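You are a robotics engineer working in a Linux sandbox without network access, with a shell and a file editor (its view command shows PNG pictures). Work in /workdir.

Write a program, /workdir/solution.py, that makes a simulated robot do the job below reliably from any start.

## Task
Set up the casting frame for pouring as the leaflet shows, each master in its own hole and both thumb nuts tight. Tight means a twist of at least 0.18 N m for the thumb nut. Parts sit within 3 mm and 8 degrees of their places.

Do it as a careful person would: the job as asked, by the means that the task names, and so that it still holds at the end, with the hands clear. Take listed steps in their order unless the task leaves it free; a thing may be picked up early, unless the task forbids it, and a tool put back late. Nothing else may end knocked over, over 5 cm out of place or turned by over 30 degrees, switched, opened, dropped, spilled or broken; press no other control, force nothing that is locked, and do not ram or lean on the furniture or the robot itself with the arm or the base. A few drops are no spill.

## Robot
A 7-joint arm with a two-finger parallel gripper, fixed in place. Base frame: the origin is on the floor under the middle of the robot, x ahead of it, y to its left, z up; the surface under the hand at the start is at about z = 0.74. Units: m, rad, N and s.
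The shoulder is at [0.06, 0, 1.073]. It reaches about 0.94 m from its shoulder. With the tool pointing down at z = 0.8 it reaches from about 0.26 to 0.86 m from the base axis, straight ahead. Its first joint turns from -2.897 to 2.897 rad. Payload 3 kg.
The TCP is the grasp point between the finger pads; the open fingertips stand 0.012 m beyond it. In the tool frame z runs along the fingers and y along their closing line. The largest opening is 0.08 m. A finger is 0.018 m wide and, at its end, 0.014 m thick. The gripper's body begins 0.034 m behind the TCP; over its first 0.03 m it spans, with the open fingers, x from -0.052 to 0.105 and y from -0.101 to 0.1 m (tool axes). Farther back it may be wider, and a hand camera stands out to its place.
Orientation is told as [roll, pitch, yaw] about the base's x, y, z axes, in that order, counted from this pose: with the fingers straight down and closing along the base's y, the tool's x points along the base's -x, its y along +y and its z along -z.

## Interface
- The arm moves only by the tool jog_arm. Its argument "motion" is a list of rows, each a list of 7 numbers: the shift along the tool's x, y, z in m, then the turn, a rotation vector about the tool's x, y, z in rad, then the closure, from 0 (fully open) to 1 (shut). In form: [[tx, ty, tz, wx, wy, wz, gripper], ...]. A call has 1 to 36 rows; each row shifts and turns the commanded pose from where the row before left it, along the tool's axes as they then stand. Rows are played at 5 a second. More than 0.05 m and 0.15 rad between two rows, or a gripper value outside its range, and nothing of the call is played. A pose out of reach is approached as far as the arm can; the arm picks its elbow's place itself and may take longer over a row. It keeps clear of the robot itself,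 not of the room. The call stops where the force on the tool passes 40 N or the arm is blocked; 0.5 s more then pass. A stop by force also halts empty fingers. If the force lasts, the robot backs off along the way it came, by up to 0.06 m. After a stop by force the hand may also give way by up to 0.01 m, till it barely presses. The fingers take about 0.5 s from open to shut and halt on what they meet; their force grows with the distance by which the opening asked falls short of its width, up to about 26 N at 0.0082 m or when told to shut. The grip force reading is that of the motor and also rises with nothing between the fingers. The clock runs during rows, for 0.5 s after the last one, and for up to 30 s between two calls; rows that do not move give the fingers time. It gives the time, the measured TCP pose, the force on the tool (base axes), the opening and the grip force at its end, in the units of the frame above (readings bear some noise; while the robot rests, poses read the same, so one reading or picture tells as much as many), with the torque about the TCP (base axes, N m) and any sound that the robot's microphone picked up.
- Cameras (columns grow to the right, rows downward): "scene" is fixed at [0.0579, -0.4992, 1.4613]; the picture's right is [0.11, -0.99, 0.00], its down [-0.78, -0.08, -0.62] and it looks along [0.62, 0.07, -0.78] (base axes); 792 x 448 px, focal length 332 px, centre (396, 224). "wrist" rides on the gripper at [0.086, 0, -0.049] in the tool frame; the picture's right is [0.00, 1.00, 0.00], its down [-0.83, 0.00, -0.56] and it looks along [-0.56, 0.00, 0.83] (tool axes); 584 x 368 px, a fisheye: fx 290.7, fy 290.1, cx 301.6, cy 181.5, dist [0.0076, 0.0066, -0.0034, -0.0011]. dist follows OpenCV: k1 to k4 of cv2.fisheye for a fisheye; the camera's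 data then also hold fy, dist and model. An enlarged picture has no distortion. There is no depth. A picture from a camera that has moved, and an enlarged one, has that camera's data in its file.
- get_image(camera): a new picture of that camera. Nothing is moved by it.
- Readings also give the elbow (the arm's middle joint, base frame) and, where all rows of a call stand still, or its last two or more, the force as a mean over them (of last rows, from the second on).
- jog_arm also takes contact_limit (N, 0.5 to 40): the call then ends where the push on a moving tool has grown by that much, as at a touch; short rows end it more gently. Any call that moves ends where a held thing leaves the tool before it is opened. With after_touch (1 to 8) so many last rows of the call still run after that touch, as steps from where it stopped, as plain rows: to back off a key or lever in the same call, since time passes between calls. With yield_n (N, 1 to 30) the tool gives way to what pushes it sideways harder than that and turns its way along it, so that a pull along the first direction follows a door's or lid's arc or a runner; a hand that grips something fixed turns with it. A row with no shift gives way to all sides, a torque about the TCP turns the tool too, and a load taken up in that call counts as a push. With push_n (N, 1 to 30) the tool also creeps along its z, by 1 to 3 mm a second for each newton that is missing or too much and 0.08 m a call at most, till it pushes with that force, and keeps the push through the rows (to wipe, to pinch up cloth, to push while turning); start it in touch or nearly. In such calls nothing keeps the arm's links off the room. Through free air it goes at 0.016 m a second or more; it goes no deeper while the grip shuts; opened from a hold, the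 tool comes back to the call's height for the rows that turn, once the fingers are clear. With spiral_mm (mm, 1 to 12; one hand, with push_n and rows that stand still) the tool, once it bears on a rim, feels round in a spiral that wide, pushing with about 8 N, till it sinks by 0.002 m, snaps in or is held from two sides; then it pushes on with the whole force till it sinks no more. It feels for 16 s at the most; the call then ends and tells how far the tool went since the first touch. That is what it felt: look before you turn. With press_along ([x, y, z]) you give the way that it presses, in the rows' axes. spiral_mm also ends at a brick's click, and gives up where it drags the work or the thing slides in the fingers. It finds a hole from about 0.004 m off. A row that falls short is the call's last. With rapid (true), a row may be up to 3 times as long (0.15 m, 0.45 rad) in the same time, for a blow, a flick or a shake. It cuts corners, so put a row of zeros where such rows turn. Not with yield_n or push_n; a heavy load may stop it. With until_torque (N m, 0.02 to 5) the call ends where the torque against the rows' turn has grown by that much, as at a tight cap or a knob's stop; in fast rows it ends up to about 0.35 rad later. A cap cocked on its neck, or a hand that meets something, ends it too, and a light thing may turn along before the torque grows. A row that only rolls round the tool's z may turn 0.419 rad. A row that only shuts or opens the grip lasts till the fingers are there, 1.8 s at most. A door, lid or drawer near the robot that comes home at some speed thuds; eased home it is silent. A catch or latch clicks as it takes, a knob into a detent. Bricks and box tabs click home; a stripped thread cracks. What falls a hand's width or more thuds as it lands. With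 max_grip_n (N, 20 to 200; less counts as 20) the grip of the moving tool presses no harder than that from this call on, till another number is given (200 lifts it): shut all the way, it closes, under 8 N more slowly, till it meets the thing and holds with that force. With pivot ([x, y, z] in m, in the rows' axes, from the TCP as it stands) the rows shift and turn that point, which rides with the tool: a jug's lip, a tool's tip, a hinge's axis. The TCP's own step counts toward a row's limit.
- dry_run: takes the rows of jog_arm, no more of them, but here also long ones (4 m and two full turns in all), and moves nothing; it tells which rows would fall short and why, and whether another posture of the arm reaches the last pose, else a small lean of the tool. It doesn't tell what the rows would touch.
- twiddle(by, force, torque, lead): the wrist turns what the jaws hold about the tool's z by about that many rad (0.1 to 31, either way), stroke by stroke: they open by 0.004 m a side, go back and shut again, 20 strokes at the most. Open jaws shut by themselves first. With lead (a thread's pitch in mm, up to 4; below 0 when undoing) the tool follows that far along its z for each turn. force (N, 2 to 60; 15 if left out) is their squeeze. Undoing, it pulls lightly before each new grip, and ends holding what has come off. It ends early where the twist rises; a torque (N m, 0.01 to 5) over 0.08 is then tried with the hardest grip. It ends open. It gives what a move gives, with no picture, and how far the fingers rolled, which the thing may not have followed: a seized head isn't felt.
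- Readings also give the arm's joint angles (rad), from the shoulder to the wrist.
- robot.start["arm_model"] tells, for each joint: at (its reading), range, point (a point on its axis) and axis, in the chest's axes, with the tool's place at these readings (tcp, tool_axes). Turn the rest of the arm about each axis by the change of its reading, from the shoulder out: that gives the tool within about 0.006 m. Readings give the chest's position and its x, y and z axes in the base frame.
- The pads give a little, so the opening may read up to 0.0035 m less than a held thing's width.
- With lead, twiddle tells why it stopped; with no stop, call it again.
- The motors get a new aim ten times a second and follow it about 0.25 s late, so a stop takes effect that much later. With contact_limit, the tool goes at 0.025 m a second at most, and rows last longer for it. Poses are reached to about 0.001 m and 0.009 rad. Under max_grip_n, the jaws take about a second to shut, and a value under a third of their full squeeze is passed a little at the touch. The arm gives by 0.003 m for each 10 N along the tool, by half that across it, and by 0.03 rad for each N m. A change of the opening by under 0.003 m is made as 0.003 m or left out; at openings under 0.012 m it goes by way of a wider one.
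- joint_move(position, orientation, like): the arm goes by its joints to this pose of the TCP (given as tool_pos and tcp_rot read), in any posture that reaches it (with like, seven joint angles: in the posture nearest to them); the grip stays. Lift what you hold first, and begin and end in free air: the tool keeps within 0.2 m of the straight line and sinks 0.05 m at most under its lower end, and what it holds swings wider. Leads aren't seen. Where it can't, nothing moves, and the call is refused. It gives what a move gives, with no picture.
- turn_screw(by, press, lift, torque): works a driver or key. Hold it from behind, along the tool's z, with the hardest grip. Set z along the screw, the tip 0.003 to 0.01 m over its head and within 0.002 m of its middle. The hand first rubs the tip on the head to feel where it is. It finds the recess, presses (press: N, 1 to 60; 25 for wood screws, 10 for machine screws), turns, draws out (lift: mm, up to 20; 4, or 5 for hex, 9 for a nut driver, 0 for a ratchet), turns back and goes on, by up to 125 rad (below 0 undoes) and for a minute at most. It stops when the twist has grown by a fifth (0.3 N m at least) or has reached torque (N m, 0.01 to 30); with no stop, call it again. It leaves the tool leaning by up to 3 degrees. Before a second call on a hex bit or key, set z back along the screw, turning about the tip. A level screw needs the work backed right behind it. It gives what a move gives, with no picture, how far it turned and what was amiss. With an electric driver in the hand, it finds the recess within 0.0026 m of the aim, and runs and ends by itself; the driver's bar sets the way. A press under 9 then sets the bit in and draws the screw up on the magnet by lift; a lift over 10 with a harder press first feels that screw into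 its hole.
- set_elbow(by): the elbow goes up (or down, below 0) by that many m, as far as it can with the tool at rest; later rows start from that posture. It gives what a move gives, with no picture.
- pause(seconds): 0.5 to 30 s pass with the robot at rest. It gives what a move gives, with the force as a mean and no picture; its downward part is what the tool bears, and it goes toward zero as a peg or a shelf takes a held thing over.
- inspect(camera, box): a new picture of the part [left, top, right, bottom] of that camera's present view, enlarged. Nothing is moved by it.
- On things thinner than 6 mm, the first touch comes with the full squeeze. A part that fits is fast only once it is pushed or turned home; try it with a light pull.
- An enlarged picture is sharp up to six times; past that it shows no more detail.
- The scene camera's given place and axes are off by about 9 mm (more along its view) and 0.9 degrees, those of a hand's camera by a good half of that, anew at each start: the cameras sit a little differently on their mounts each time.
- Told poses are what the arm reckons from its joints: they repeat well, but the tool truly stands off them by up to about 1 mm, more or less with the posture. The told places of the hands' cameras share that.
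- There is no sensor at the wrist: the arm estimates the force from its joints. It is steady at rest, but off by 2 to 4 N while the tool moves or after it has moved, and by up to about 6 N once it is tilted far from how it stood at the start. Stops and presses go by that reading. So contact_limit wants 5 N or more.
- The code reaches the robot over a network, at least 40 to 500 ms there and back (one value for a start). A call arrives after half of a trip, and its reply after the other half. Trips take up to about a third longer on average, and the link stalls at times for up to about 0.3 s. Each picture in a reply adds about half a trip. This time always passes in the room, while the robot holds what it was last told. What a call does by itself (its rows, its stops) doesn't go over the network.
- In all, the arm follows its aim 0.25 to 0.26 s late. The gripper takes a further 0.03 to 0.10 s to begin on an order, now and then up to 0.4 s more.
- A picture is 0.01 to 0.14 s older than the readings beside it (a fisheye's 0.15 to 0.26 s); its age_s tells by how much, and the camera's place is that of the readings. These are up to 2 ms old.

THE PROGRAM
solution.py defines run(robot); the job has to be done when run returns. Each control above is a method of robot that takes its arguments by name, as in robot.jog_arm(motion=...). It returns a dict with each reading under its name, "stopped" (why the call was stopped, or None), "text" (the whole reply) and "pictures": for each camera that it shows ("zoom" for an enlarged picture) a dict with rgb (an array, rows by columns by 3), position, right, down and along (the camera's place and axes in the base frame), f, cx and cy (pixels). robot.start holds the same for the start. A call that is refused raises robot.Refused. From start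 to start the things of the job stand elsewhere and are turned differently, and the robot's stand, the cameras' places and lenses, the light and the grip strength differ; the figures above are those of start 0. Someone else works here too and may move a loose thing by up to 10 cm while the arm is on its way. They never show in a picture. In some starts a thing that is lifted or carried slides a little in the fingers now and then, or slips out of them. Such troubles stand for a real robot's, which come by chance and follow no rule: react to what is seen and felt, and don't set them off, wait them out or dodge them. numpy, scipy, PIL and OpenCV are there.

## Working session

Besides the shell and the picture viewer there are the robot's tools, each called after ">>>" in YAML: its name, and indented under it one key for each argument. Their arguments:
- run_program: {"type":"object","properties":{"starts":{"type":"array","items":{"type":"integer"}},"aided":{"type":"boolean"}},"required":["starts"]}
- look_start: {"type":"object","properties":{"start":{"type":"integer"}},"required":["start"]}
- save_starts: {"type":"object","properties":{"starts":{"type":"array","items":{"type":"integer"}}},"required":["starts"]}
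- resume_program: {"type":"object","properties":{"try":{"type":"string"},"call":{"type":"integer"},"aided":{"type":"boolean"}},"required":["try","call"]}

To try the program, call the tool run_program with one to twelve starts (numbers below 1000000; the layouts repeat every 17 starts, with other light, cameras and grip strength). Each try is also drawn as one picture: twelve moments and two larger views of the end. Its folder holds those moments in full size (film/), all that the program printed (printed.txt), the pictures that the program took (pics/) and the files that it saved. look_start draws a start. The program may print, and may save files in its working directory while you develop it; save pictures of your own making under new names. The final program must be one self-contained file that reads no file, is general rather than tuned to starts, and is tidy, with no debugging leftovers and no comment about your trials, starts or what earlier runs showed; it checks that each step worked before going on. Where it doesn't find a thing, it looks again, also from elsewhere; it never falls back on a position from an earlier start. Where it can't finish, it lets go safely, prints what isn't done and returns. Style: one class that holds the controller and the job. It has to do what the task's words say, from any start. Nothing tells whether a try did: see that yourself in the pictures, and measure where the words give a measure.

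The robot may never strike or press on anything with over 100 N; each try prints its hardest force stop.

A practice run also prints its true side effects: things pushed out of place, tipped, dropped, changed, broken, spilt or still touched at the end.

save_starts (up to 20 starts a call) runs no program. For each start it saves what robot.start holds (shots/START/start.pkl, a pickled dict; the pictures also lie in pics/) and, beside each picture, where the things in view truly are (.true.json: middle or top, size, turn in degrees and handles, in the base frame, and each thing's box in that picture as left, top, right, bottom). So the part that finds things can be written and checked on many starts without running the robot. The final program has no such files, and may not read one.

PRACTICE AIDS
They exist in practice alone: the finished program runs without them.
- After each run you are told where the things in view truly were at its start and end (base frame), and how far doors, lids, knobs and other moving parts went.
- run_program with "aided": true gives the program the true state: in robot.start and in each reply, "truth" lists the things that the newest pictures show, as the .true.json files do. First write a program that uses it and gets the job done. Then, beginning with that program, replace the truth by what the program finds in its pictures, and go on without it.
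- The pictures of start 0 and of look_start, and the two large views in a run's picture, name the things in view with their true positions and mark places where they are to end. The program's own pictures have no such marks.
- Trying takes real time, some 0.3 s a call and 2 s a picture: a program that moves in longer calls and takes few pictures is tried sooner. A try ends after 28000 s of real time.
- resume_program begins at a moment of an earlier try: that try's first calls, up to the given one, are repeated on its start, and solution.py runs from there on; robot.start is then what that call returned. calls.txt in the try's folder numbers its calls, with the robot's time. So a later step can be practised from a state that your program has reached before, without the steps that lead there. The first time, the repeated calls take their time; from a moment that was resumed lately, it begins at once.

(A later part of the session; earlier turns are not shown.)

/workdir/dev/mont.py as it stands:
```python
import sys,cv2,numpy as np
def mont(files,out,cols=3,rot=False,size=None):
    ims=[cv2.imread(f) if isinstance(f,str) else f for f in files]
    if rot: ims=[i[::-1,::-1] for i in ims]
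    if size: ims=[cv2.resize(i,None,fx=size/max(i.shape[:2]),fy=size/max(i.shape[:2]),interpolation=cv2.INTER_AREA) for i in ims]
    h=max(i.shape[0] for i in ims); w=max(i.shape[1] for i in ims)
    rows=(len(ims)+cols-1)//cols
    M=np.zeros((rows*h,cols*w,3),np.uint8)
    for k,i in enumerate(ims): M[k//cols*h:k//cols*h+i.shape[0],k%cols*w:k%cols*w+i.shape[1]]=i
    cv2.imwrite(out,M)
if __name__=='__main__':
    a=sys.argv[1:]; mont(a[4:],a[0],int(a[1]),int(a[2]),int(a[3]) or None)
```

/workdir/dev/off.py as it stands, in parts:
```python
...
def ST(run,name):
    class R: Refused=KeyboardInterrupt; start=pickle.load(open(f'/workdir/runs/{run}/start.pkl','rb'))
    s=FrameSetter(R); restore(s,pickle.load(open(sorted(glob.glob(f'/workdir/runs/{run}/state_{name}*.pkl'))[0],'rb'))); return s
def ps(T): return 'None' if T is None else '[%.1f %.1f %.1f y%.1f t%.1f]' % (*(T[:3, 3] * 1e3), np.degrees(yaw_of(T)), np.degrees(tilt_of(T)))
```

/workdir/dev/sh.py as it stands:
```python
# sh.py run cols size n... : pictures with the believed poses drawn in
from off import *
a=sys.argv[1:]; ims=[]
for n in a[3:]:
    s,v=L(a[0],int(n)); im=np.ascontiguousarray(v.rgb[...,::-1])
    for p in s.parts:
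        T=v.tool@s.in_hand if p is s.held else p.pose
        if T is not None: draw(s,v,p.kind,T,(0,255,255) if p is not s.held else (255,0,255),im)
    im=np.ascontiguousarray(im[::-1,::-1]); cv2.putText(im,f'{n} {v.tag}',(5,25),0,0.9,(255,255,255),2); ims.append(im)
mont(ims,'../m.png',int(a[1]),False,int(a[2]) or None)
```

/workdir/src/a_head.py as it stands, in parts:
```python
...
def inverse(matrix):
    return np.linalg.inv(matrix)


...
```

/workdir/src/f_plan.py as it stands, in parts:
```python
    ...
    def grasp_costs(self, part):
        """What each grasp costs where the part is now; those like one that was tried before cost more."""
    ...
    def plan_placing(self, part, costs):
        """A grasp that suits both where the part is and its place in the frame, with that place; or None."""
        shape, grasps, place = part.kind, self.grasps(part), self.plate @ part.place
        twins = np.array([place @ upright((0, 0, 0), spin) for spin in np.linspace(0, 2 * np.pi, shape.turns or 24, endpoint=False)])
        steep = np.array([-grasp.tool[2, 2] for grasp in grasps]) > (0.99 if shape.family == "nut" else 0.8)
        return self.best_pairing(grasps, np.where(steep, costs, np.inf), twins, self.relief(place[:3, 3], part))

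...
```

```bash
cd /workdir && cat src/a_head.py src/f_plan.py
```

```text
"""Sets up the casting frame: masters, walls, clamp bar and thumb nuts, in the leaflet's order.

Every part is measured by fitting its shape to the wrist camera's pictures: on the table, in the
fingers and at its place. Poses are 4 x 4 matrices in m; the parts' dimensions are given in mm.
"""
from contextlib import suppress
from itertools import chain, islice, product
from types import SimpleNamespace

import cv2
import numpy as np
from scipy import ndimage
from scipy.spatial import ConvexHull, cKDTree
from scipy.spatial.transform import Rotation

MM = 1e-3
UP = np.array([0.0, 0.0, 1.0])
SHOULDER = np.array([0.06, 0.0, 0.0])
FINGERS_DOWN = np.diag([-1.0, 1.0, -1.0, 1.0])


def pose(at=(0, 0, 0), turn=(0, 0, 0)):
    """The pose with this place and rotation vector."""
    matrix = np.eye(4)
    matrix[:3, :3] = Rotation.from_rotvec(np.array(turn, float)).as_matrix()
    matrix[:3, 3] = at
    return matrix


def upright(at, yaw):
    return pose(at, yaw * UP)


def inverse(matrix):
    return np.linalg.inv(matrix)


def carry(matrix, points):
    return np.asarray(points, float) @ matrix[:3, :3].T + matrix[:3, 3]


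def shifted(matrix, by):
    return pose(by) @ matrix


def about(point, turn):
    """The move that turns things about a point."""
    return pose(point, turn) @ pose(-np.asarray(point))


def turn_of(matrix):
    return Rotation.from_matrix(matrix[..., :3, :3]).as_rotvec()


def yaw_of(matrix):
    return np.arctan2(matrix[1, 0], matrix[0, 0])


def tilt_of(matrix):
    return np.arccos(np.clip(matrix[2, 2], -1, 1))


def wrap(angle):
    return (angle + np.pi) % (2 * np.pi) - np.pi


def norm(vectors):
    return np.linalg.norm(vectors, axis=-1)


def heading(angle):
    return np.array([np.cos(angle), np.sin(angle), 0.0])


def polar(point):
    """Bearing and distance from the shoulder's upright axis."""
    x, y = point[0] - SHOULDER[0], point[1] - SHOULDER[1]
    return np.arctan2(y, x), np.hypot(x, y)


def to_course(tool):
    """A tool pose as bearing, distance, height, lean (two numbers) and roll, in which paths are drawn."""
    bearing, distance = polar(tool[:3, 3])
    local = upright((0, 0, 0), -bearing) @ tool @ FINGERS_DOWN
    axis = np.cross(UP, local[:3, 2])
    lean = axis / max(norm(axis), 1e-9) * tilt_of(local)
    roll = yaw_of(pose(turn=-lean) @ local)
    return np.array([bearing, distance, tool[2, 3], lean[0], lean[1], wrap(roll - MID_ROLL) + MID_ROLL])


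def from_course(course):
    bearing, distance, height, side, forward, roll = course
    return (upright(SHOULDER + distance * heading(bearing) + height * UP, bearing)
            @ pose(turn=(side, forward, 0)) @ upright((0, 0, 0), roll) @ FINGERS_DOWN)


MID_ROLL = 0.785
CAMERA = pose((0.086, 0, -0.049))
CAMERA[:3, :3] = np.array([[0, -0.8277, -0.5611], [1, 0, 0], [0, -0.5611, 0.8277]]) / np.hypot(0.8277, 0.5611)

    # ---- Planning grasps

    def relief(self, centre, without=None, margins=(2, 6), size=500):
        """Height maps in mm cells of all that stands around a point, widened by a tight and by a roomy margin."""
        origin = np.r_[centre[:2] - size / 2 * MM, 0]
        heights = np.full((size, size), self.table, np.float32)
        if self.raised is not None:
            cells = (origin[:2] + np.stack(np.meshgrid(np.arange(size), np.arange(size)), -1) * MM - GRID[0, 0, :2]) / CELL
            heights += PLATE_TOP * self.look_up(self.raised, cells, 0)
        things = [(part.pose, part.kind.skin) for part in self.parts if part is not without and part is not self.held]
        for placed, points in [*things, (self.plate, PLATE_SKIN), (self.leaflet, LEAFLET.skin)]:
            if placed is not None:
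                points = carry(placed, points)
                cells = np.round((points - origin)[:, :2] / MM).astype(int)
                inside = ((cells >= 0) & (cells < size)).all(1)
                np.maximum.at(heights, (cells[inside, 1], cells[inside, 0]), points[inside, 2].astype(np.float32))
        return origin, [cv2.dilate(heights, cv2.getStructuringElement(cv2.MORPH_ELLIPSE, (2 * margin + 1,) * 2))
                        for margin in margins]

    def clearance(self, points, relief):
        """How high the lowest of each row of points is over the tight and over the roomy map."""
        origin, maps = relief
        columns, rows = np.moveaxis(np.clip(np.round((points - origin)[..., :2] / MM), 0, len(maps[0]) - 1).astype(int), -1, 0)
        return [(points[..., 2] - heights[rows, columns]).min(-1) for heights in maps]

    def hindrance(self, tools, openings, relief):
        """For hands that come straight down to these poses: 0 with room to spare, more if tight, infinite if they hit."""
        costs = np.zeros(len(tools))
        for first in range(0, len(tools), 200):
            some = slice(first, first + 200)
            points = (HAND + openings[some, None, None] * HAND_TRAVEL) @ tools[some, :3, :3].transpose(0, 2, 1) + tools[some, None, :3, 3]
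            tight, roomy = self.clearance(points, relief)
            body = self.clearance(points[:, -len(BODY):], relief)[1]
            squeeze = np.interp(roomy / MM, (0, 1.2, 4), (1.2, 0.4, 0)) + np.interp(body / MM, (2, 9), (0.8, 0))
            costs[some] = np.where((tight > 1.2 * MM) & (body > 2 * MM), squeeze, np.inf)
        return costs

    def effort(self, tools, openings, relief):
        """The hindrance of these tool poses, with a cost for lean and for postures near the arm's limits."""
        costs = self.hindrance(tools, openings, relief)
        free = np.flatnonzero(np.isfinite(costs) & (tools[:, 2, 2] < 0.1))
        costs[np.setdiff1d(np.arange(len(tools)), free)] = np.inf
        if len(free):
            angles, reached = self.postures(tools[free])
            _, _, axes, points = self.links(angles)
            for aside in -0.06, 0, 0.06:
                reached &= self.clearance(WRIST + (points + aside * axes)[:, 5:6], relief)[1] > 0
            strain = 0.25 * np.abs(angles[:, 6] + 0.3) + 2 * np.maximum(0, 1.0 - angles[:, 3]) + np.arccos(-tools[free, 2, 2].clip(-1, 1))
            costs[free] += np.where(reached, strain, np.inf)
        return costs

    @staticmethod
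    def grasp(contact, yaw, pitch, depth, width, cost, lean=0.0, aside=0.0):
        """A grasp in a part's frame that meets the contact point this far beyond and beside the TCP."""
        tool = upright(contact, yaw) @ pose(turn=(0, pitch, 0)) @ pose(turn=(lean, 0, 0)) @ FINGERS_DOWN @ pose((aside, 0, -depth))
        return SimpleNamespace(tool=tool, contact=np.array(contact), width=width, cost=cost + abs(pitch) + 100 * abs(aside))

    @staticmethod
    def bulges(points):
        """Where pads that close along y would meet a figure squarely: the middle, the width and a cost for each place."""
        found = []
        for level in np.arange(52, 6, -1.5) * MM:
            band = points[np.abs(points[:, 2] - level) < 4 * MM]
            if len(band) < 30:
                continue
            sinkings = [(side * band[:, 1]).max() - side * band[:, 1] for side in (1, -1)]
            left, right = (band[sinking < 0.3 * MM].mean(0) for sinking in sinkings)
            small, large = sorted((sinking < MM).sum() for sinking in sinkings)
            contact, width, skew = (left + right) / 2, left[1] - right[1], norm((left - right)[[0, 2]])
            if width > 10 * MM and skew < 0.3 * width and abs(contact[2] - level) < 2 * MM:
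                doubtful = skew > 0.25 * width or large > 2.5 * small
                found.append((contact, width, 6 * skew / width + 6 * MM / width + 4 / small + 3 * doubtful))
        found.sort(key=lambda bulge: bulge[2] > 3)
        distinct = []
        for bulge in found:
            if all(abs(bulge[0][2] - other[0][2]) > 2.5 * MM for other in distinct):
                distinct.append(bulge)
        return distinct

    @staticmethod
    def fits_between(shape, grasp):
        """Whether nothing of a small part meets the fingers before the grasp's contact points do, or meets the palm."""
        x, y, z = carry(inverse(grasp.tool), shape.skin).T
        between = (np.abs(x) < 10 * MM) & (z < 12.5 * MM)
        return z.min() > -31 * MM and (np.abs(y) - 5 * MM * (z < -7 * MM))[between].max() < grasp.width / 2 + 0.6 * MM

    def figure_grasps(self, shape, yaws, pitches, asides, depths, worst):
        """Grasps whose pads meet a master or a nut at two opposite bulges and nowhere else."""
        grasps = []
        for yaw in np.radians(yaws):
            bulges = self.bulges(carry(upright((0, 0, 0), -yaw * bool(shape.turns)), shape.skin))
            grasps += [self.grasp(carry(upright((0, 0, 0), yaw), contact), yaw, np.radians(pitch), depth * MM, width,
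                                  cost + 0.06 * abs(depth - 3), aside=aside * MM)
                       for (contact, width, cost), pitch, aside, depth in product(bulges, pitches, asides, depths)
                       if cost < worst and contact[2] < shape.highest_grip]
        return [grasp for grasp in grasps if self.fits_between(shape, grasp)]

    def wall_grasps(self, shape):
        """Grasps by the faces at the top, and, for a wall that lies flat, by the long edges."""
        top, ways, end = 2 * shape.middle[2], (0, np.pi), (shape.radius - 6 * MM) // (9 * MM)
        choices = product(np.arange(-end, end + 1) * 9 * MM, ways, np.radians(PITCHES), (0, 4 * MM), (0, -0.06, 0.06))
        return ([self.grasp((x, 0, top - 4 * MM), yaw, pitch, depth, 6 * MM, 25 * abs(x) + 100 * depth + 3 * abs(pitch) + 40 * abs(lean), lean)
                 for x, yaw, pitch, depth, lean in choices]
                + [self.grasp((x * MM, 0, top / 2), yaw, 0, 10.4 * MM, top, abs(x) / 30, lean)
                   for x, yaw, lean in product((0, -15, 15, -30, 30), ways, (-np.pi / 2, np.pi / 2))])

    def grasps(self, part):
        """The grasps for a part. For a small one that lies, they are those whose closing line is about level."""
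        shape = part.kind
        level = round(np.degrees(np.arctan2(*part.pose[2, 1::-1]))) if shape.small and tilt_of(part.pose) > 0.5 else None
        if (part.name, level) not in self.known_grasps:
            if shape.family == "wall":
                grasps = self.wall_grasps(shape)
            elif shape.family == "bar":
                choices = product(np.arange(-45, 46, 15) * MM, (0, np.pi), np.radians(PITCHES[:7]), (7.5 * MM, 10 * MM))
                grasps = [self.grasp((x, 0, 6 * MM), yaw, pitch, depth, 20 * MM, 40 * abs(x) + 100 * depth) for x, yaw, pitch, depth in choices]
            elif level is None:
                grasps = self.figure_grasps(shape, range(0, 360, 15), PITCHES, (0,), (2, 5, 7.5, 9), 3)
            else:
                grasps = [grasp for side in (1, -1) for grasp in self.figure_grasps(
                    shape, level + 90 - 90 * side + np.array([0, -7, 7]), side * np.arange(20, 182, 7), (0, -5.5, 5.5), (3, 7.5, 9.5), 9)]
            self.known_grasps[part.name, level] = grasps
        return self.known_grasps[part.name, level]

    def parking_spots(self, part):
        """Bare places on the table, within easy reach, the roomiest and nearest first."""
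        bare = self.bare.copy()
        for other in self.parts:
            if other.pose is not None and other is not self.held:
                columns, rows = np.round((carry(other.pose, other.kind.skin) - GRID[0, 0])[:, :2].T / CELL).astype(int)
                bare[rows.clip(0, len(bare) - 1), columns.clip(0, bare.shape[1] - 1)] = 0
        room = cv2.distanceTransform(bare, cv2.DIST_L2, 5) * CELL
        distance = norm(GRID - SHOULDER)
        merit = np.minimum(room, 0.13) - 0.06 * norm((GRID - part.pose[:3, 3])[..., :2]) - 0.5 * np.maximum(np.abs(distance - 0.58) - 0.1, 0)
        merit[(room < 35 * MM) | (distance < 0.36) | (distance > 0.76)] = -np.inf
        spots = []
        while len(spots) < 8 and np.isfinite(merit).any():
            spots.append(GRID[np.unravel_index(merit.argmax(), merit.shape)])
            merit[norm(GRID - spots[-1]) < 0.08] = -np.inf
        return spots

    def parking_poses(self, part, attitude):
        """For each parking spot, the poses in which a part would rest there in this attitude, turned all useful ways."""
        shape = part.kind
        attitude = pose(turn=turn_of(attitude)) @ pose(-shape.middle)
        lift = self.table - carry(attitude, shape.corners)[:, 2].min()
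        for spot in self.parking_spots(part):
            poses = np.array([upright(spot + lift * UP, yaw) @ attitude for yaw in np.arange(24) * np.pi / 12])
            relief = self.relief(spot, part)
            points = np.array([carry(placed, shape.skin[::7]) for placed in poses])
            free = (self.clearance(points, relief)[1] > -MM) & self.look_up(self.bare, (points - GRID[0, 0])[..., :2] / CELL, 0).all(1)
            if free.any() and tilt_of(attitude) > 0.5:
                counts = self.righting_grasps(part, poses, relief) * free
                free &= counts >= (0.8 if shape.small else 0.4) * counts.max()
            if free.any():
                yield poses[free], relief

    def righting_grasps(self, part, poses, relief):
        """For each pose of a part on its side, how many grasps from towards its top the arm could make."""
        grasps = [grasp for grasp in self.grasps(part) if grasp.tool[2, 2] < -0.3 and carry(poses[0] @ grasp.tool, HAND[::9])[:, 2].min() > self.table]
        grasps = grasps[::len(grasps) // 60 + 1]
        if not grasps:
            return np.zeros(len(poses))
        tools = np.array([placed @ grasp.tool for placed in poses for grasp in grasps])
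        costs = self.effort(tools, np.tile([grasp.width + RELEASE for grasp in grasps], len(poses)), relief)
        return np.isfinite(costs).reshape(len(poses), -1).sum(1)

    def best_pairing(self, grasps, costs, goals, relief):
        """The cheapest grasp and goal with which the hand has room at the goal, or None."""
        order = np.argsort(costs)[:np.isfinite(costs).sum()]
        batch = max(1, 500 // len(goals))
        for first in range(0, len(order), batch):
            some = order[first:first + batch]
            tools = np.array([goal @ grasps[index].tool for index in some for goal in goals])
            openings = np.repeat([grasps[index].width + RELEASE for index in some], len(goals))
            totals = self.effort(tools, openings, relief).reshape(len(some), -1) + costs[some, None]
            if np.isfinite(totals).any():
                row, column = np.unravel_index(totals.argmin(), totals.shape)
                return grasps[some[row]], goals[column]
        return None

    def grasp_costs(self, part):
        """What each grasp costs where the part is now; those like one that was tried before cost more."""
        grasps = self.grasps(part)
        tools, widths = np.array([grasp.tool for grasp in grasps]), np.array([grasp.width for grasp in grasps])
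        overhang = 16 * MM * np.tan(np.arcsin(min(abs(part.pose[2, 1]), 0.85))) * (part.kind.family == "wall")
        openings = np.minimum(widths + RELEASE + MM + 2 * overhang, 0.08)
        costs = self.effort(part.pose @ tools, openings, self.relief(part.pose[:3, 3])) + [grasp.cost for grasp in grasps]
        for tried in part.tried:
            near = norm(np.array([grasp.contact for grasp in grasps]) - tried.contact) < 3 * MM
            costs += 0.4 * (near & (np.abs(tools[:, :3, 1] @ tried.tool[:3, 1]) > 0.93))
        return costs

    def plan_placing(self, part, costs):
        """A grasp that suits both where the part is and its place in the frame, with that place; or None."""
        shape, grasps, place = part.kind, self.grasps(part), self.plate @ part.place
        twins = np.array([place @ upright((0, 0, 0), spin) for spin in np.linspace(0, 2 * np.pi, shape.turns or 24, endpoint=False)])
        steep = np.array([-grasp.tool[2, 2] for grasp in grasps]) > (0.99 if shape.family == "nut" else 0.8)
        return self.best_pairing(grasps, np.where(steep, costs, np.inf), twins, self.relief(place[:3, 3], part))

    def choose_hinge(self, part):
        """Gives a nut that lies upside down the slightest tilt, towards the side from which the leaning hand gets at it best."""
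        def cost(placed):
            part.pose = placed
            return (self.grasp_costs(part) + [20 * (grasp.tool[2, 2] > 0.72) for grasp in self.grasps(part)]).min()

        middle, over = carry(part.pose, part.kind.middle), pose(turn=(0, np.pi - 0.003, 0)) @ pose(-part.kind.middle)
        part.pose = min((upright(middle, yaw) @ over for yaw in np.arange(12) * np.pi / 6), key=cost)

    def rests(self, part):
        """The attitudes in which a part may be set down, best first, each with the swivel between the pads that it takes."""
        yield np.eye(4), 0
        if part.kind.small:
            yield np.eye(4), SWIVEL
        if part.kind.family == "wall" and abs(part.pose[2, 1]) > 0.7:
            yield pose(turn=(0, np.pi / 2, 0)), 0
        if part.kind.small and tilt_of(part.pose) > 1.85:
            hinge = np.cross(part.pose[:3, 2], UP)
            yield pose(turn=hinge / (norm(hinge) + 1e-12) * (tilt_of(part.pose) - 1.72)) @ part.pose, 0
        yield part.pose, 0

    def swivelled(self, grasp, angle):
        """What becomes of a grasp when the part's top swivels towards the hand by this angle."""
        turn = -np.sign(grasp.tool[2, 0]) * angle * grasp.tool[:3, 1]
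        return SimpleNamespace(tool=about(grasp.contact, turn) @ grasp.tool, width=grasp.width, first=grasp)

    def plan_parking(self, part, grasps, costs):
        """A grasp and the pose at a roomy spot in which the part is to meet the table; or None."""
        grasps, costs = [grasp for grasp, cost in zip(grasps, costs) if np.isfinite(cost)], costs[np.isfinite(costs)]
        for attitude, swivel in self.rests(part):
            ends = [self.swivelled(grasp, swivel) for grasp in grasps]
            allowed = [carry(pose(turn=turn_of(attitude)), -end.tool[:3, 2])[2] > -0.1
                       and (swivel == 0 or self.fits_between(part.kind, end)) for end in ends]
            for poses, relief in islice(self.parking_poses(part, attitude), 4 * any(allowed)):
                pairing = self.best_pairing(ends, np.where(allowed, costs, np.inf), poses, relief)
                if pairing:
                    end, goal = pairing
                    return end.first, goal @ end.tool @ inverse(end.first.tool)
        return None

    def free_run(self, points, way, centre, without, longest):
        """How far these points of a thing can slide this way, short of running into something. They may graze it."""
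        origin, (heights,) = self.relief(centre, without, margins=(1,))
        cores = origin, [cv2.erode(heights, np.ones((5, 5))) - 2 * MM]
        runs = np.arange(0, longest + 7 * MM, 2 * MM)
        inside = self.clearance((points + runs[:, None, None] * way)[:, :, None], cores)[0] < 0
        blocked = (inside & ~inside[0]).any(1)
        return runs[blocked.argmax()] - 6 * MM if blocked.any() else longest

    def hooks(self, points, middle, yaw, opening, lowest):
        """Poses of the fingers just behind these points of a thing, from which they would draw it along a heading."""
        along, across, height = carry(inverse(upright((*middle[:2], self.table), yaw)), points).T
        hooks = []
        for aside, lift, pitch in product(np.arange(-120, 121, 15) * MM if opening else [0], np.arange(lowest, height.max(), 4 * MM),
                                          np.radians(PITCHES[::2])):
            met = (np.abs(across - aside) < opening / 2 + 14 * MM) & (height > lift + 2 * MM)
            if met.any():
                behind = ((height - lift) * np.tan(pitch) - along)[met].max() + 7 * MM
                edge = carry(upright((*middle[:2], self.table), yaw), (-behind, aside, lift))
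                hooks += [self.grasp(edge, yaw + turn, side * pitch, 12 * MM, opening, 20 * abs(aside) + 80 * lift, aside=side * 9 * MM)
                          for side, turn in ((1, 0), (-1, np.pi))]
        return hooks

    def plan_raking(self, part):
        """A pose behind a loose part, the pull that draws it nearer and into the open, and the fingers' opening; or None.

        The bar on its side is hooked high, so that it tips over.
        """
        shape = part.kind
        if tilt_of(part.pose) < 0.2 and part.pose[2, 3] > self.table + 3 * MM:
            return None
        tipping = shape.family == "bar" and abs(part.pose[2, 1]) > 0.7
        middle, points = carry(part.pose, shape.middle), carry(part.pose, shape.skin[::len(shape.skin) // 1500 + 1])
        everything, others = self.relief(middle), self.relief(middle, part)
        bare = others[1][0] < self.table + MM
        room = np.minimum((ndimage.distance_transform_edt(bare) - ndimage.distance_transform_edt(~bare)) * MM, 0.04)
        pulls = []
        for yaw in yaw_of(part.pose) + np.radians((90, 270) if tipping else np.arange(0, 360, 15 if shape.small else 90)):
            run = self.free_run(points, heading(yaw), middle, part, 50 * MM)
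            ends = points + run * heading(yaw)
            merit = self.look_up(room, (ends - others[0])[:, :2] / MM, 0).mean() - max(0, abs(polar(ends.mean(0))[1] - 0.58) - 0.12)
            if run > 12 * MM:
                pulls.append((merit, yaw, (run + 7 * MM) * heading(yaw)))
        for _, yaw, pull in sorted(pulls, key=lambda pull: -pull[0])[:len(pulls) // 2 + 1]:
            opening = RAKE * (np.ptp(points @ heading(yaw + np.pi / 2)) > 0.1)
            hooks = self.hooks(points, middle, yaw, opening, (14 if tipping else 3) * MM)
            tools, openings = np.array([hook.tool for hook in hooks]), np.full(len(hooks), opening)
            costs = self.effort(tools, openings, everything) + [hook.cost for hook in hooks]
            for share in 0.2, 0.4, 0.6, 0.8, 1:
                costs += self.hindrance(shifted(tools, share * pull), openings, others) / 5
            if np.isfinite(costs).any():
                return tools[costs.argmin()], pull, opening
        return None

    def sliding_route(self, part):
        """The shifts, in steps of a centimetre, by which a wall that lies gets to where it can be grasped by its edges."""
        shape, middle = part.kind, carry(part.pose, part.kind.middle)
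        flat = (upright((*middle[:2], self.table + 3 * MM), yaw_of(part.pose))
                @ pose(turn=(np.sign(part.pose[2, 1]) * np.pi / 2, 0, 0)) @ pose(-shape.middle))
        shifts = np.stack(np.meshgrid(*[np.arange(-30, 31) * 10 * MM] * 2, [0]), -1)[:, :, 0]
        relief = self.relief(middle, part, size=900)
        overlap = (self.clearance((carry(flat, shape.skin[::47]) + shifts[:, :, None])[..., None, :], relief)[0] < -MM).mean(-1)
        distance = norm((middle + shifts - SHOULDER)[..., :2])
        tolls = np.where(overlap < overlap[30, 30] + 0.015, 1 + 100 * overlap + 100 * np.maximum(0, distance - 0.75), np.inf)
        totals = np.where(norm(shifts) < MM, 0, np.inf)
        for _ in range(70):
            totals = np.minimum(totals, ndimage.minimum_filter(totals, 3) + tolls)
        ends = np.isfinite(totals) & (overlap == 0) & (norm(shifts) > 15 * MM) & (np.abs(distance - 0.58) < 0.2)
        ends &= self.look_up(cv2.dilate(self.bare, np.ones((19, 19))), (middle + shifts - GRID[0, 0])[..., :2] / CELL, 0) > 0
        tools = np.array([flat @ grasp.tool for grasp in self.grasps(part) if (flat @ grasp.tool)[2, 2] < -0.99])
        for maps, cell in product((self.relief(middle, part, (9, 9), 900), relief), np.argwhere(ends)[np.argsort(totals[ends])]):
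            if np.isfinite(self.effort(shifted(tools, shifts[tuple(cell)]), np.full(len(tools), 0.08), maps)).sum() >= 3:
                route, totals = [], np.pad(totals, 1, constant_values=np.inf)
                while totals[tuple(cell + 1)] > 0:
                    route.append(shifts[tuple(cell)])
                    cell = cell + np.unravel_index(totals[cell[0]:cell[0] + 3, cell[1]:cell[1] + 3].argmin(), (3, 3)) - 1
                return route[::-1]
        return []

    def plan_dragging(self, part):
        """A pose of the parted fingertips over a wall that lies, and the shifts along which they are to slide it; or None."""
        shape, route = part.kind, self.sliding_route(part)
        middle = carry(part.pose, shape.middle)
        choices = product((0, -0.4 * shape.radius, 0.4 * shape.radius), (6 * MM, 10 * MM, 14 * MM), np.arange(8) * np.pi / 4, np.radians(PITCHES[:5]))
        presses = [self.grasp(middle + x * part.pose[:3, 0] + lift * UP, yaw_of(part.pose) + yaw, pitch, 12 * MM, RAKE / 2,
                              30 * abs(x) + 20 * lift + 0.3 * abs(np.cos(yaw))) for x, lift, yaw, pitch in choices]
        tools, openings = np.array([press.tool for press in presses]), np.full(len(presses), RAKE / 2)
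        costs = self.effort(tools, openings, self.relief(middle)) + [press.cost for press in presses]
        others = self.relief(middle, part, size=900)
        for count in range(2, len(route) + 2, 2):
            further = costs + self.effort(shifted(tools, route[:count][-1]), openings, others) / len(route)
            if not np.isfinite(further).any():
                route = route[:count - 2]
                break
            costs = further
        return (tools[costs.argmin()], route) if route else None
```

```bash
cd /workdir && cat src/e_survey.py; cat dev/off.py; cat dev/rs.sh; cat build.sh
```

```text
    # ---- Finding things

    def votes(self, views, height, names):
        """For each colour, the share of the pictures that show it over each cell of the map, at this height."""
        points = GRID + (self.table + height) * UP
        hits = {name: np.zeros(GRID.shape[:2], np.float32) for name in {*names, "wood", "grey"}}
        for view in views:
            near = norm(points - self.camera(view)[:3, 3]) < 0.6
            pixels, misleading = self.project(view, points[near]), self.lookalikes(view)
            for name in hits:
                hidden = misleading if name in names else self.hand_cover(view)
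                hits[name][near] += self.look_up(self.colour(view, name) > hidden, pixels, 0)
        plain = hits["wood"] + hits["grey"] + 0.6
        return {name: hits[name] / (plain + hits[name] * (name not in ("wood", "grey", "white"))) for name in hits}

    @staticmethod
    def spots(template, yaws, count, apart=0.016):
        """The best places for a template, which is a list of maps, each with a weight and a rectangle in mm."""
        size = int(max(np.hypot(max(-x0, x1), max(-y0, y1)) for _, _, x0, x1, y0, y1 in template) * MM / CELL) + 1
        offsets = np.stack(np.meshgrid(*[np.arange(-size, size + 1) * CELL / MM] * 2, [0]), -1)[:, :, 0]
        best, best_yaw = np.full(GRID.shape[:2], -np.inf), np.zeros(GRID.shape[:2])
        for yaw in np.radians(yaws):
            x, y, _ = np.moveaxis(carry(upright((0, 0, 0), -yaw), offsets), -1, 0)
            score = 0
            for votes, weight, x0, x1, y0, y1 in template:
                kernel = np.clip(np.minimum.reduce([x - x0, x1 - x, y - y0, y1 - y]) * MM / CELL + 0.5, 0, 1)
                score = score + cv2.filter2D(votes, -1, weight * kernel / kernel.sum(), borderType=cv2.BORDER_CONSTANT)
            best_yaw[score > best], best = yaw, np.maximum(score, best)
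        found = []
        for _ in range(count):
            cell = np.unravel_index(best.argmax(), best.shape)
            found.append((best[cell], upright(GRID[cell], best_yaw[cell])))
            local = carry(inverse(found[-1][1]), GRID)
            best[(np.abs(local[..., 0]) < max(apart, template[0][3] * MM)) & (np.abs(local[..., 1]) < apart)] = -np.inf
        return found

    def showing(self, views, point, count=4):
        """Of the pictures in which the hand leaves a point free, those that show it largest."""
        views = [view for view in views if not self.look_up(self.hand_cover(view), self.project(view, point), 1)]
        return sorted(views, key=lambda view: self.metres_per_pixel(view, point))[:count]

    def plate_spots(self, views, yaws):
        """Poses at which the maps show a rectangle of the plate's size with a red label."""
        votes = self.votes(views, PLATE_TOP, ["label"])
        template = [(votes["grey"], 1, -122, 122, -70, 70), (votes["wood"], -1, -122, 122, -70, 70),
                    (votes["label"], 1, -24, 24, -66, -54), (votes["wood"], 0.5, -145, 145, -95, 95)]
        return [shifted(spot, self.table * UP) for score, spot in self.spots(template, yaws, 3, 0.05) if score > 0.4]

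    def spot_plate(self, views):
        """Takes the plate to be the first spot whose edges and label the pictures confirm. Tells whether there is one."""
        for spot in self.plate_spots(views, range(0, 360, 4)):
            for view in self.showing(views, spot[:3, 3], 2):
                plate, agreement, _ = self.fit_plate([view], spot, FREE)
                if agreement > 0.5 and self.filling(LABEL, [view], [self.hand_cover(view)], plate) > 0.4:
                    self.plate = upright((*plate[:2, 3], self.table), yaw_of(plate))
                    return True
        return False

    def follow_plate(self, views):
        """Finds the plate again, where it was or where it has been moved to."""
        before = self.plate
        if not self.track_plate(self.showing(views, before[:3, 3], 3)):
            for spot in self.plate_spots(views, np.degrees(yaw_of(before)) + np.arange(-60, 61, 4)):
                self.move_plate(spot)
                if self.track_plate(self.showing(views, spot[:3, 3], 3)):
                    return
            self.move_plate(before)

    def spot_leaflet(self, views, wood, grey):
        """Looks for the leaflet's foot, a straight end of the bare wood somewhere beyond the plate."""
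        wood = np.where((np.abs(carry(inverse(self.plate), GRID)[..., :2]) < [0.125, 0.075]).all(-1), 0.8, wood).astype(np.float32)
        template = [(wood, -1, -205, 205, 4, 60), (wood, 1, -210, 210, -24, -4), (grey, 0.5, -205, 205, 4, 30),
                    (wood, 0.5, 220, 250, -10, 40), (wood, 0.5, -250, -220, -10, 40)]
        bearing = np.degrees(polar(self.plate[:3, 3])[0])
        (score, spot), = self.spots(template, bearing - 90 + np.arange(-70, 70, 2), 1)
        if score > 0.8:
            spot = shifted(spot, self.table * UP)
            views = self.showing(views, spot[:3, 3])
            self.leaflet = self.fit(LEAFLET, views, [self.hand_cover(view) for view in views], spot, (9, 9, 0.1, 0.1, 0.1, 3))[0]

    def candidates(self, shape, votes):
        """Poses at which the maps suggest a part of this sort."""
        def poses(template, yaws, count, height=0):
            return [shifted(spot, (self.table + height * MM) * UP) for score, spot in self.spots(template, yaws, count) if score > 0.2]

        maps = {height: layer[shape.colour] * self.in_workspace(GRID) for height, layer in votes.items()}
        half, yaws = shape.radius / MM, range(0, 180, 3)
        if shape.family == "wall":
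            filled = (maps[22] + maps[34] + 2 * maps[72]) / 4
            yield from poses([(filled, 1, -half, half, -3, 3), (filled, -0.5, -half - 30, half + 30, -16, 16)], yaws, 7, 6)
            for height in 10, 34, 90:
                for spot in poses([(maps[height], 1, -half, half, -30, 30), (maps[height], -1, -half - 30, half + 30, -66, 66)], yaws, 2, height):
                    yield spot @ pose(turn=(np.pi / 2, 0, 0)) @ pose(-shape.middle)
        elif shape.family == "bar":
            on_frame = maps[90] * (norm((GRID - self.plate[:3, 3])[..., :2]) < 0.16)
            for dark, count, height in (maps[10], 6, 0), (on_frame, 1, 81):
                yield from poses([(dark, 1, -half, half, -9, 9), (dark, -1, -150, 150, -30, 30)], yaws, count, height)
        else:
            filled = np.maximum.reduce([maps[10], maps[22], maps[34]])
            yield from poses([(filled, 1, -6, 6, -6, 6), (filled, -1, -34, 34, -34, 34)], [0], 14)

    def off_leaflet(self, points, margin):
        """Whether points are this far before or beside the leaflet."""
        if self.leaflet is None:
            return True
        x, y, _ = np.moveaxis(carry(inverse(self.leaflet), points), -1, 0)
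        return (np.abs(x) > 0.21 + margin) | (y < -margin)

    def in_workspace(self, points):
        return (norm((points - SHOULDER)[..., :2]) < 0.97) & self.off_leaflet(points, 0)

    def is_vacant(self, point):
        """Whether a part that is still to be found could have its middle here."""
        known = [(part.kind, carry(inverse(part.pose), point)) for part in self.parts if part.pose is not None]
        return self.in_workspace(point) and all(
            norm(local - shape.middle) > 13 * MM and norm(local - shape.skin).min() > 5 * MM for shape, local in known)

    def map_table(self, views):
        """Finds the leaflet, the table's bare wood, and the grey racks that stand on it."""
        floor = self.votes(views, 0, [])
        self.spot_leaflet(views, floor["wood"], floor["grey"])
        self.bare = cv2.morphologyEx(np.uint8(floor["wood"] > 0.6), cv2.MORPH_CLOSE, np.ones((3, 3)))
        grey = cv2.morphologyEx(np.uint8(self.votes(views, PLATE_TOP, [])["grey"] > 0.55), cv2.MORPH_CLOSE, np.ones((3, 3)))
        self.raised = grey & cv2.dilate(cv2.erode(grey, np.ones((9, 9))), np.ones((13, 13))) & self.off_leaflet(GRID, 35 * MM)

    def spot_parts(self, views, least):
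        """Gives each part that is not in place the pose that suits the pictures, if that has at least this score.

        Failing a better one, a part is taken to be where it was last seen. Places where it was missed count least.
        """
        loose = [part for part in self.parts if not part.done]
        votes = {height: self.votes(views, height * MM, {part.kind.colour for part in loose}) for height in (10, 22, 34, 72, 90)}
        last_seen = [(part.name, part.pose) for part in loose if part.pose is not None]
        for part in loose:
            part.pose = None
        for name in sorted({part.name for part in loose}, key=lambda name: (-KINDS[name].radius, name)):
            shape, wanted = KINDS[name], [part for part in loose if part.name == name]
            misses = [missed for part in wanted for missed in part.missed]
            doubtful = [(seen, 0.5) for sort, seen in last_seen if sort == name]
            expected = [self.plate @ part.place for part in wanted if part.tried] + [seen for seen, _ in doubtful]
            for spot in chain(expected, self.candidates(shape, votes)):
                point = carry(spot, shape.middle)
                shown = self.showing(views, point)
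                if len(shown) > 1 and self.is_vacant(point):
                    placed, score = self.fit_anew(shape, shown, point, [spot])
                    score *= 0.8 ** sum(norm(carry(placed, shape.middle) - carry(missed, shape.middle)) < 20 * MM for missed in misses)
                    if score > 0.65:
                        self.assign(wanted, placed)
                    elif score >= least:
                        doubtful.append((placed, score))
                if not wanted:
                    break
            for placed, _ in sorted(doubtful, key=lambda fit: -fit[1]):
                self.assign(wanted, placed)

    def assign(self, wanted, placed):
        """Hands a pose to one of the wanted parts of a sort: to the one whose place it is, if there is one."""
        if wanted and self.is_vacant(carry(placed, wanted[0].kind.middle)):
            at_place = [norm((self.plate @ part.place - placed)[:3, 3]) < 15 * MM for part in wanted]
            wanted.pop(int(np.argmax(at_place))).pose = placed

    def find_plate(self):
        """Sweeps the table till the plate shows, then measures it and the camera's mount from several sides."""
        for bearing in 0, 0.6, -0.6, 0.3, -0.3, 1.1, -1.1, 1.6, -1.6:
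            views = []
            for distance, lean in SWEEPS[0][2][:2 if abs(bearing) < 1 else 1]:
                self.travel(from_course([bearing, distance, self.table + 0.24, 0, lean, 0]))
                views.append(self.snap())
            self.balance(views)
            if self.spot_plate(views):
                middle = carry(self.plate, PLATE_TOP * UP)
                views = []
                for swing, side, lean in CALIBRATION_VIEWS:
                    tools = [about(SHOULDER, swing * UP) @ self.viewpoint(middle, 0.27, side * share, lean) for share in (1, 0.7, 0.4)]
                    views += self.look_from(tools, middle, 0.14)
                if self.calibrate(views):
                    self.table = self.plate[2, 3]
                    return
                self.mount, self.plate = np.eye(4), None
        raise Unfinished("the plate was not found")

    def survey(self):
        """Looks the table over, from other places each time, till all parts are found."""
        if self.bare is None:
            self.find_plate()
        views = self.frame_views()
        for (shift, wide, rings), least in zip(SWEEPS, (0.42, 0.42, 0.35)):
            centre = polar(self.plate[:3, 3])[0] + shift
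            for way, (distance, lean) in zip((0.36, -0.3), rings):
                for bearing in centre + wide * way * np.arange(-2, 3):
                    self.travel(from_course([bearing, distance, self.table + 0.23, 0, lean, 2 * shift]))
                    views.append(self.snap())
            self.balance(views)
            self.follow_plate(views)
            self.map_table(views)
            self.spot_parts(views, least)
            if all(part.pose is not None for part in self.parts):
                return

    def move_plate(self, plate):
        for part in self.parts:
            if part.done:
                part.pose = plate @ inverse(self.plate) @ part.pose
        self.plate = plate

    def track_plate(self, views):
        """Follows the plate's small moves, by its edges or by the walls that hide them. Tells whether it was seen."""
        if not views:
            return False
        boxed = [part for part in self.parts if part.done and part.kind.family in ("master", "wall")]
        walls = [part for part in boxed if part.kind.family == "wall"]
        if len(walls) < 3:
            plate, agreement, _ = self.fit_plate(views, self.plate)
        else:
            frame = SimpleNamespace(colour="teal or orange", sunk=20 * MM,
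                                    pieces=[carry(wall.place, piece) for wall in walls for piece in wall.kind.pieces])
            plate, agreement = self.fit(frame, views, [self.cover(view, None, *boxed) for view in views], self.plate, LEVEL)
        if agreement > 0.4:
            self.move_plate(upright((*plate[:2, 3], self.table), yaw_of(plate)))
        return agreement > 0.4

    @staticmethod
    def viewpoint(point, distance, side, lean):
        """The tool pose from which the camera looks at a point."""
        tool = upright((0, 0, 0), polar(point)[0] + side) @ pose(turn=(0, lean, 0)) @ FINGERS_DOWN
        camera = tool @ CAMERA
        return shifted(tool, point - distance * camera[:3, 2] - camera[:3, 3])

    def look_from(self, tools, point, radius, subject=None):
        """A list with one enlarged picture, from the first of these poses that is free and has a clear view."""
        tools = np.array(tools)
        relief = self.relief(point, subject)
        costs = self.hindrance(shifted(tools, -20 * MM * UP), np.full(len(tools), 0.08), relief)
        costs[~self.postures(tools)[1] | (tools[:, 2, 3] < self.table + 0.135)] = np.inf
        if subject is not None:
            sight = point + np.linspace(0.06, 0.7, 60)[:, None] * ((tools @ CAMERA)[:, None, :3, 3] - point)
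            costs += 3 * (self.clearance(sight, relief)[0] < 0)
        if not np.isfinite(costs).any():
            return []
        self.travel(tools[np.argmin(costs + 0.01 * np.arange(len(tools)))])
        return [self.snap(point, radius)]

    def close_ups(self, point, radius, subject):
        """Enlarged pictures of a point from the left, the front and the right."""
        views = []
        oblique = (1.0, 0.1), (1.4, 0.3), (0.8, -0.1), (1.0, 0.45), (0.6, -0.3), (0.4, -0.5)
        choices = [oblique, [(0, lean) for lean in (-0.25, 0, 0.3, -0.45, -0.6)], [(-side, lean) for side, lean in oblique]]
        for choice in choices[::1 if to_course(self.tool())[5] > 0 else -1]:
            tools = [self.viewpoint(point, distance, *way) for way in choice for distance in (0.24, 0.3)]
            views += self.look_from(tools, point, radius, subject)
        return views

    def frame_views(self):
        return self.close_ups(carry(self.plate, 50 * MM * UP), 0.13, None)

    def locate(self, part):
        """Measures a part from close by."""
        shape = part.kind
        point = carry(part.pose, shape.middle)
        views = self.close_ups(point, shape.radius + 25 * MM, part)
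        if len(views) < 2:
            raise Setback(f"the {part.name} can't be seen from two sides")
        place = self.plate @ part.place
        expected = [part.pose, place] if norm((place - part.pose)[:2, 3]) < 15 * MM else [part.pose]
        placed, score = self.fit_anew(shape, views, point, expected, part)
        if score < 0.5:
            self.lose(part, "is not where it was")
        part.pose = placed

    @staticmethod
    def lose(part, how):
        part.missed.append(part.pose)
        part.pose = None
        raise Setback(f"the {part.name} {how}")
import os; os.environ['OPENBLAS_NUM_THREADS']='1'
import glob,pickle,time,sys
exec(compile(''.join(open(f).read() for f in sorted(glob.glob('/workdir/src/*.py'))),'core','exec'),globals())
np.set_printoptions(precision=2,suppress=True,linewidth=180)
def V(run,tag):
    out=[]
    for f in sorted(glob.glob(f'/workdir/runs/{run}/v_*_{tag}.pkl')):
        d=pickle.load(open(f,'rb')); d['rgb']=cv2.imdecode(d['rgb'],1); d['maps']={}; d['file']=f; out.append(SimpleNamespace(**d))
    return out
def S(run):
    class R: Refused=KeyboardInterrupt; start=pickle.load(open(f'/workdir/runs/{run}/start.pkl','rb'))
    s=FrameSetter(R); s.balance(V(run,'survey')); s.truth=pickle.load(open(f'/workdir/runs/{run}/truth.pkl','rb')); return s
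def tpose(t): return upright((*t['centre'][:2],t['foot_top_z'][0]),np.radians(t['yaw']))
def cal(run):
    s=S(run); s.plate=tpose([t for t in s.truth if 'plate' in t['name']][0]); s.true_plate=s.plate; s.ok=s.calibrate(V(run,'plate')); return s
def kindname(t):
    n=t['name']; return 'cone' if 'cone' in n else n.replace(' master','')
def draw(s,v,shape,T,col=(0,255,255),im=None):
    im=np.ascontiguousarray(v.rgb[...,::-1]) if im is None else im
    for q in s.outline(v,shape.pieces if hasattr(shape,'pieces') else shape,T)[2]: cv2.circle(im,tuple(map(int,np.round(q*4))),3,col,-1,shift=2)
    return im
from mont import mont
def restore(s,d):
    for k,v in d.items():
        if k not in('parts','held','n'): setattr(s,k,v)
    for p,q in zip(s.parts,d['parts']): vars(p).update(q)
    s.held=None if d['held'] is None else s.parts[d['held']]
def L(run,n):
    """setter in the state of picture n, and that view"""
    class R: Refused=KeyboardInterrupt; start=pickle.load(open(f'/workdir/runs/{run}/start.pkl','rb'))
    f=glob.glob(f'/workdir/runs/{run}/v_{n:03d}_*.pkl')[0]; d=pickle.load(open(f,'rb')); d['rgb']=cv2.imdecode(d['rgb'],1); d['maps']={}; d['id']=n; d['tag']=f.split('_')[-1][:-4]
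    s=FrameSetter(R); restore(s,d['state']); return s,SimpleNamespace(**d)
def ST(run,name):
    class R: Refused=KeyboardInterrupt; start=pickle.load(open(f'/workdir/runs/{run}/start.pkl','rb'))
    s=FrameSetter(R); restore(s,pickle.load(open(sorted(glob.glob(f'/workdir/runs/{run}/state_{name}*.pkl'))[0],'rb'))); return s
def ps(T): return 'None' if T is None else '[%.1f %.1f %.1f y%.1f t%.1f]' % (*(T[:3, 3] * 1e3), np.degrees(yaw_of(T)), np.degrees(tilt_of(T)))
# rs.sh run state plan
cd /workdir; (cat dev/layouts.py dev/plans.py dev/x_exp.py; echo "RESUME = '$(ls /workdir/runs/$1/state_$2*.pkl | head -1)'; RESUME_PLAN = $3; MOST_SETBACKS = ${4:-4}"; cat dev/x_resume.py) > dev/x_all.py; ./build.sh dev dev/x_all.py; date
#!/bin/sh
# ./build.sh final | dev [extra.py]
cd /workdir
if [ "$1" = final ]; then cat src/*.py > solution.py; else cat src/*.py dev/harness.py $2 > solution.py; fi
python3 -m py_compile solution.py && wc -l solution.py
```

```bash
cd /workdir/dev && cat > t120.py <<'E'
from off import *
s=ST('032_start1030','0564_plan')
print('plate',ps(s.plate))
for p in s.parts: print(p.name,p.done,ps(p.pose), 'local', None if p.pose is None else ps(inverse(s.plate)@p.pose))
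part=[p for p in s.parts if p.name=='penguin'][0]
costs=s.grasp_costs(part)
print('placing', s.plan_placing(part,costs) is not None)
for o in s.parts:
    if not o.done and o is not part and o.pose is not None:
        keep=o.pose; o.pose=None
        ok=s.plan_placing(part,costs) is not None
        o.pose=keep
        if ok: print('without',o.name,ps(keep),ok)
E
python3 t120.py; ls ../runs/032_start1030 | head -20; cat ../runs/032_start1030/printed.txt | head; python3 sh.py 032_start1030 3 500 163 164 165
```

```text
plate [658.8 13.6 739.4 y-90.1 t0.0]
cone True [678.4 -40.7 749.7 y-89.8 t0.8] local [54.2 19.8 10.3 y0.3 t0.8]
mushroom True [679.0 31.7 749.3 y-88.5 t0.8] local [-18.2 20.1 9.9 y1.6 t0.8]
penguin False [419.4 -322.3 739.6 y-14.7 t0.0] local [336.4 -238.6 0.3 y75.4 t0.0]
pawn True [678.6 -4.4 749.5 y28.4 t0.2] local [18.0 19.8 10.1 y118.6 t0.2]
cone True [638.8 67.6 749.3 y31.3 t0.9] local [-54.0 -20.1 10.0 y121.4 t0.9]
rabbit True [638.8 -40.1 749.6 y-89.3 t0.3] local [53.7 -19.9 10.2 y0.8 t0.3]
owl True [638.5 31.5 749.2 y-87.8 t0.1] local [-17.9 -20.3 9.8 y2.3 t0.1]
cat True [638.5 -4.1 749.7 y-90.2 t0.2] local [17.7 -20.3 10.3 y-0.1 t0.2]
long wall False [680.4 130.0 758.7 y74.8 t86.7] local [-116.5 21.3 19.3 y164.9 t86.7]
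long wall False [550.1 301.7 744.4 y90.6 t0.3] local [-287.8 -109.3 5.1 y-179.3 t0.3]
short wall False [502.4 300.8 745.7 y90.5 t0.9] local [-286.9 -157.0 6.4 y-179.3 t0.9]
short wall False [453.3 300.6 744.8 y90.6 t0.3] local [-286.5 -206.1 5.4 y-179.3 t0.3]
clamp bar False [821.6 -297.0 739.4 y11.9 t0.0] local [310.2 163.5 0.1 y102.1 t0.0]
thumb nut False [513.0 44.2 739.8 y-93.0 t4.8] local [-30.3 -145.8 0.4 y-2.8 t4.8]
thumb nut False [401.5 45.3 739.4 y-21.9 t0.0] local [-31.1 -257.3 0.0 y68.3 t0.0]
placing False
without long wall [680.4 130.0 758.7 y74.8 t86.7] True
calls.txt
film
film.png
log.txt
pics
printed.txt
solution.py
start.pkl
state_0000_empty_hand.pkl
state_0068_advance.pkl
state_0074_plan_placing.pkl
state_0100_advance.pkl
state_0106_advance.pkl
state_0112_plan_placing.pkl
state_0138_advance.pkl
state_0144_advance.pkl
state_0150_plan_placing.pkl
state_0176_advance.pkl
state_0182_advance.pkl
state_0188_plan_placing.pkl
Trying again: the long wall slipped out of the fingers.
Trying again: the penguin is not where it was.
Stopped, since the penguin could not be put in its place. Not done: placing the penguin, placing the long wall, placing the long wall, placing the short wall, placing the short wall, placing the clamp bar, placing the thumb nut, placing the thumb nut, tightening the nuts.
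```

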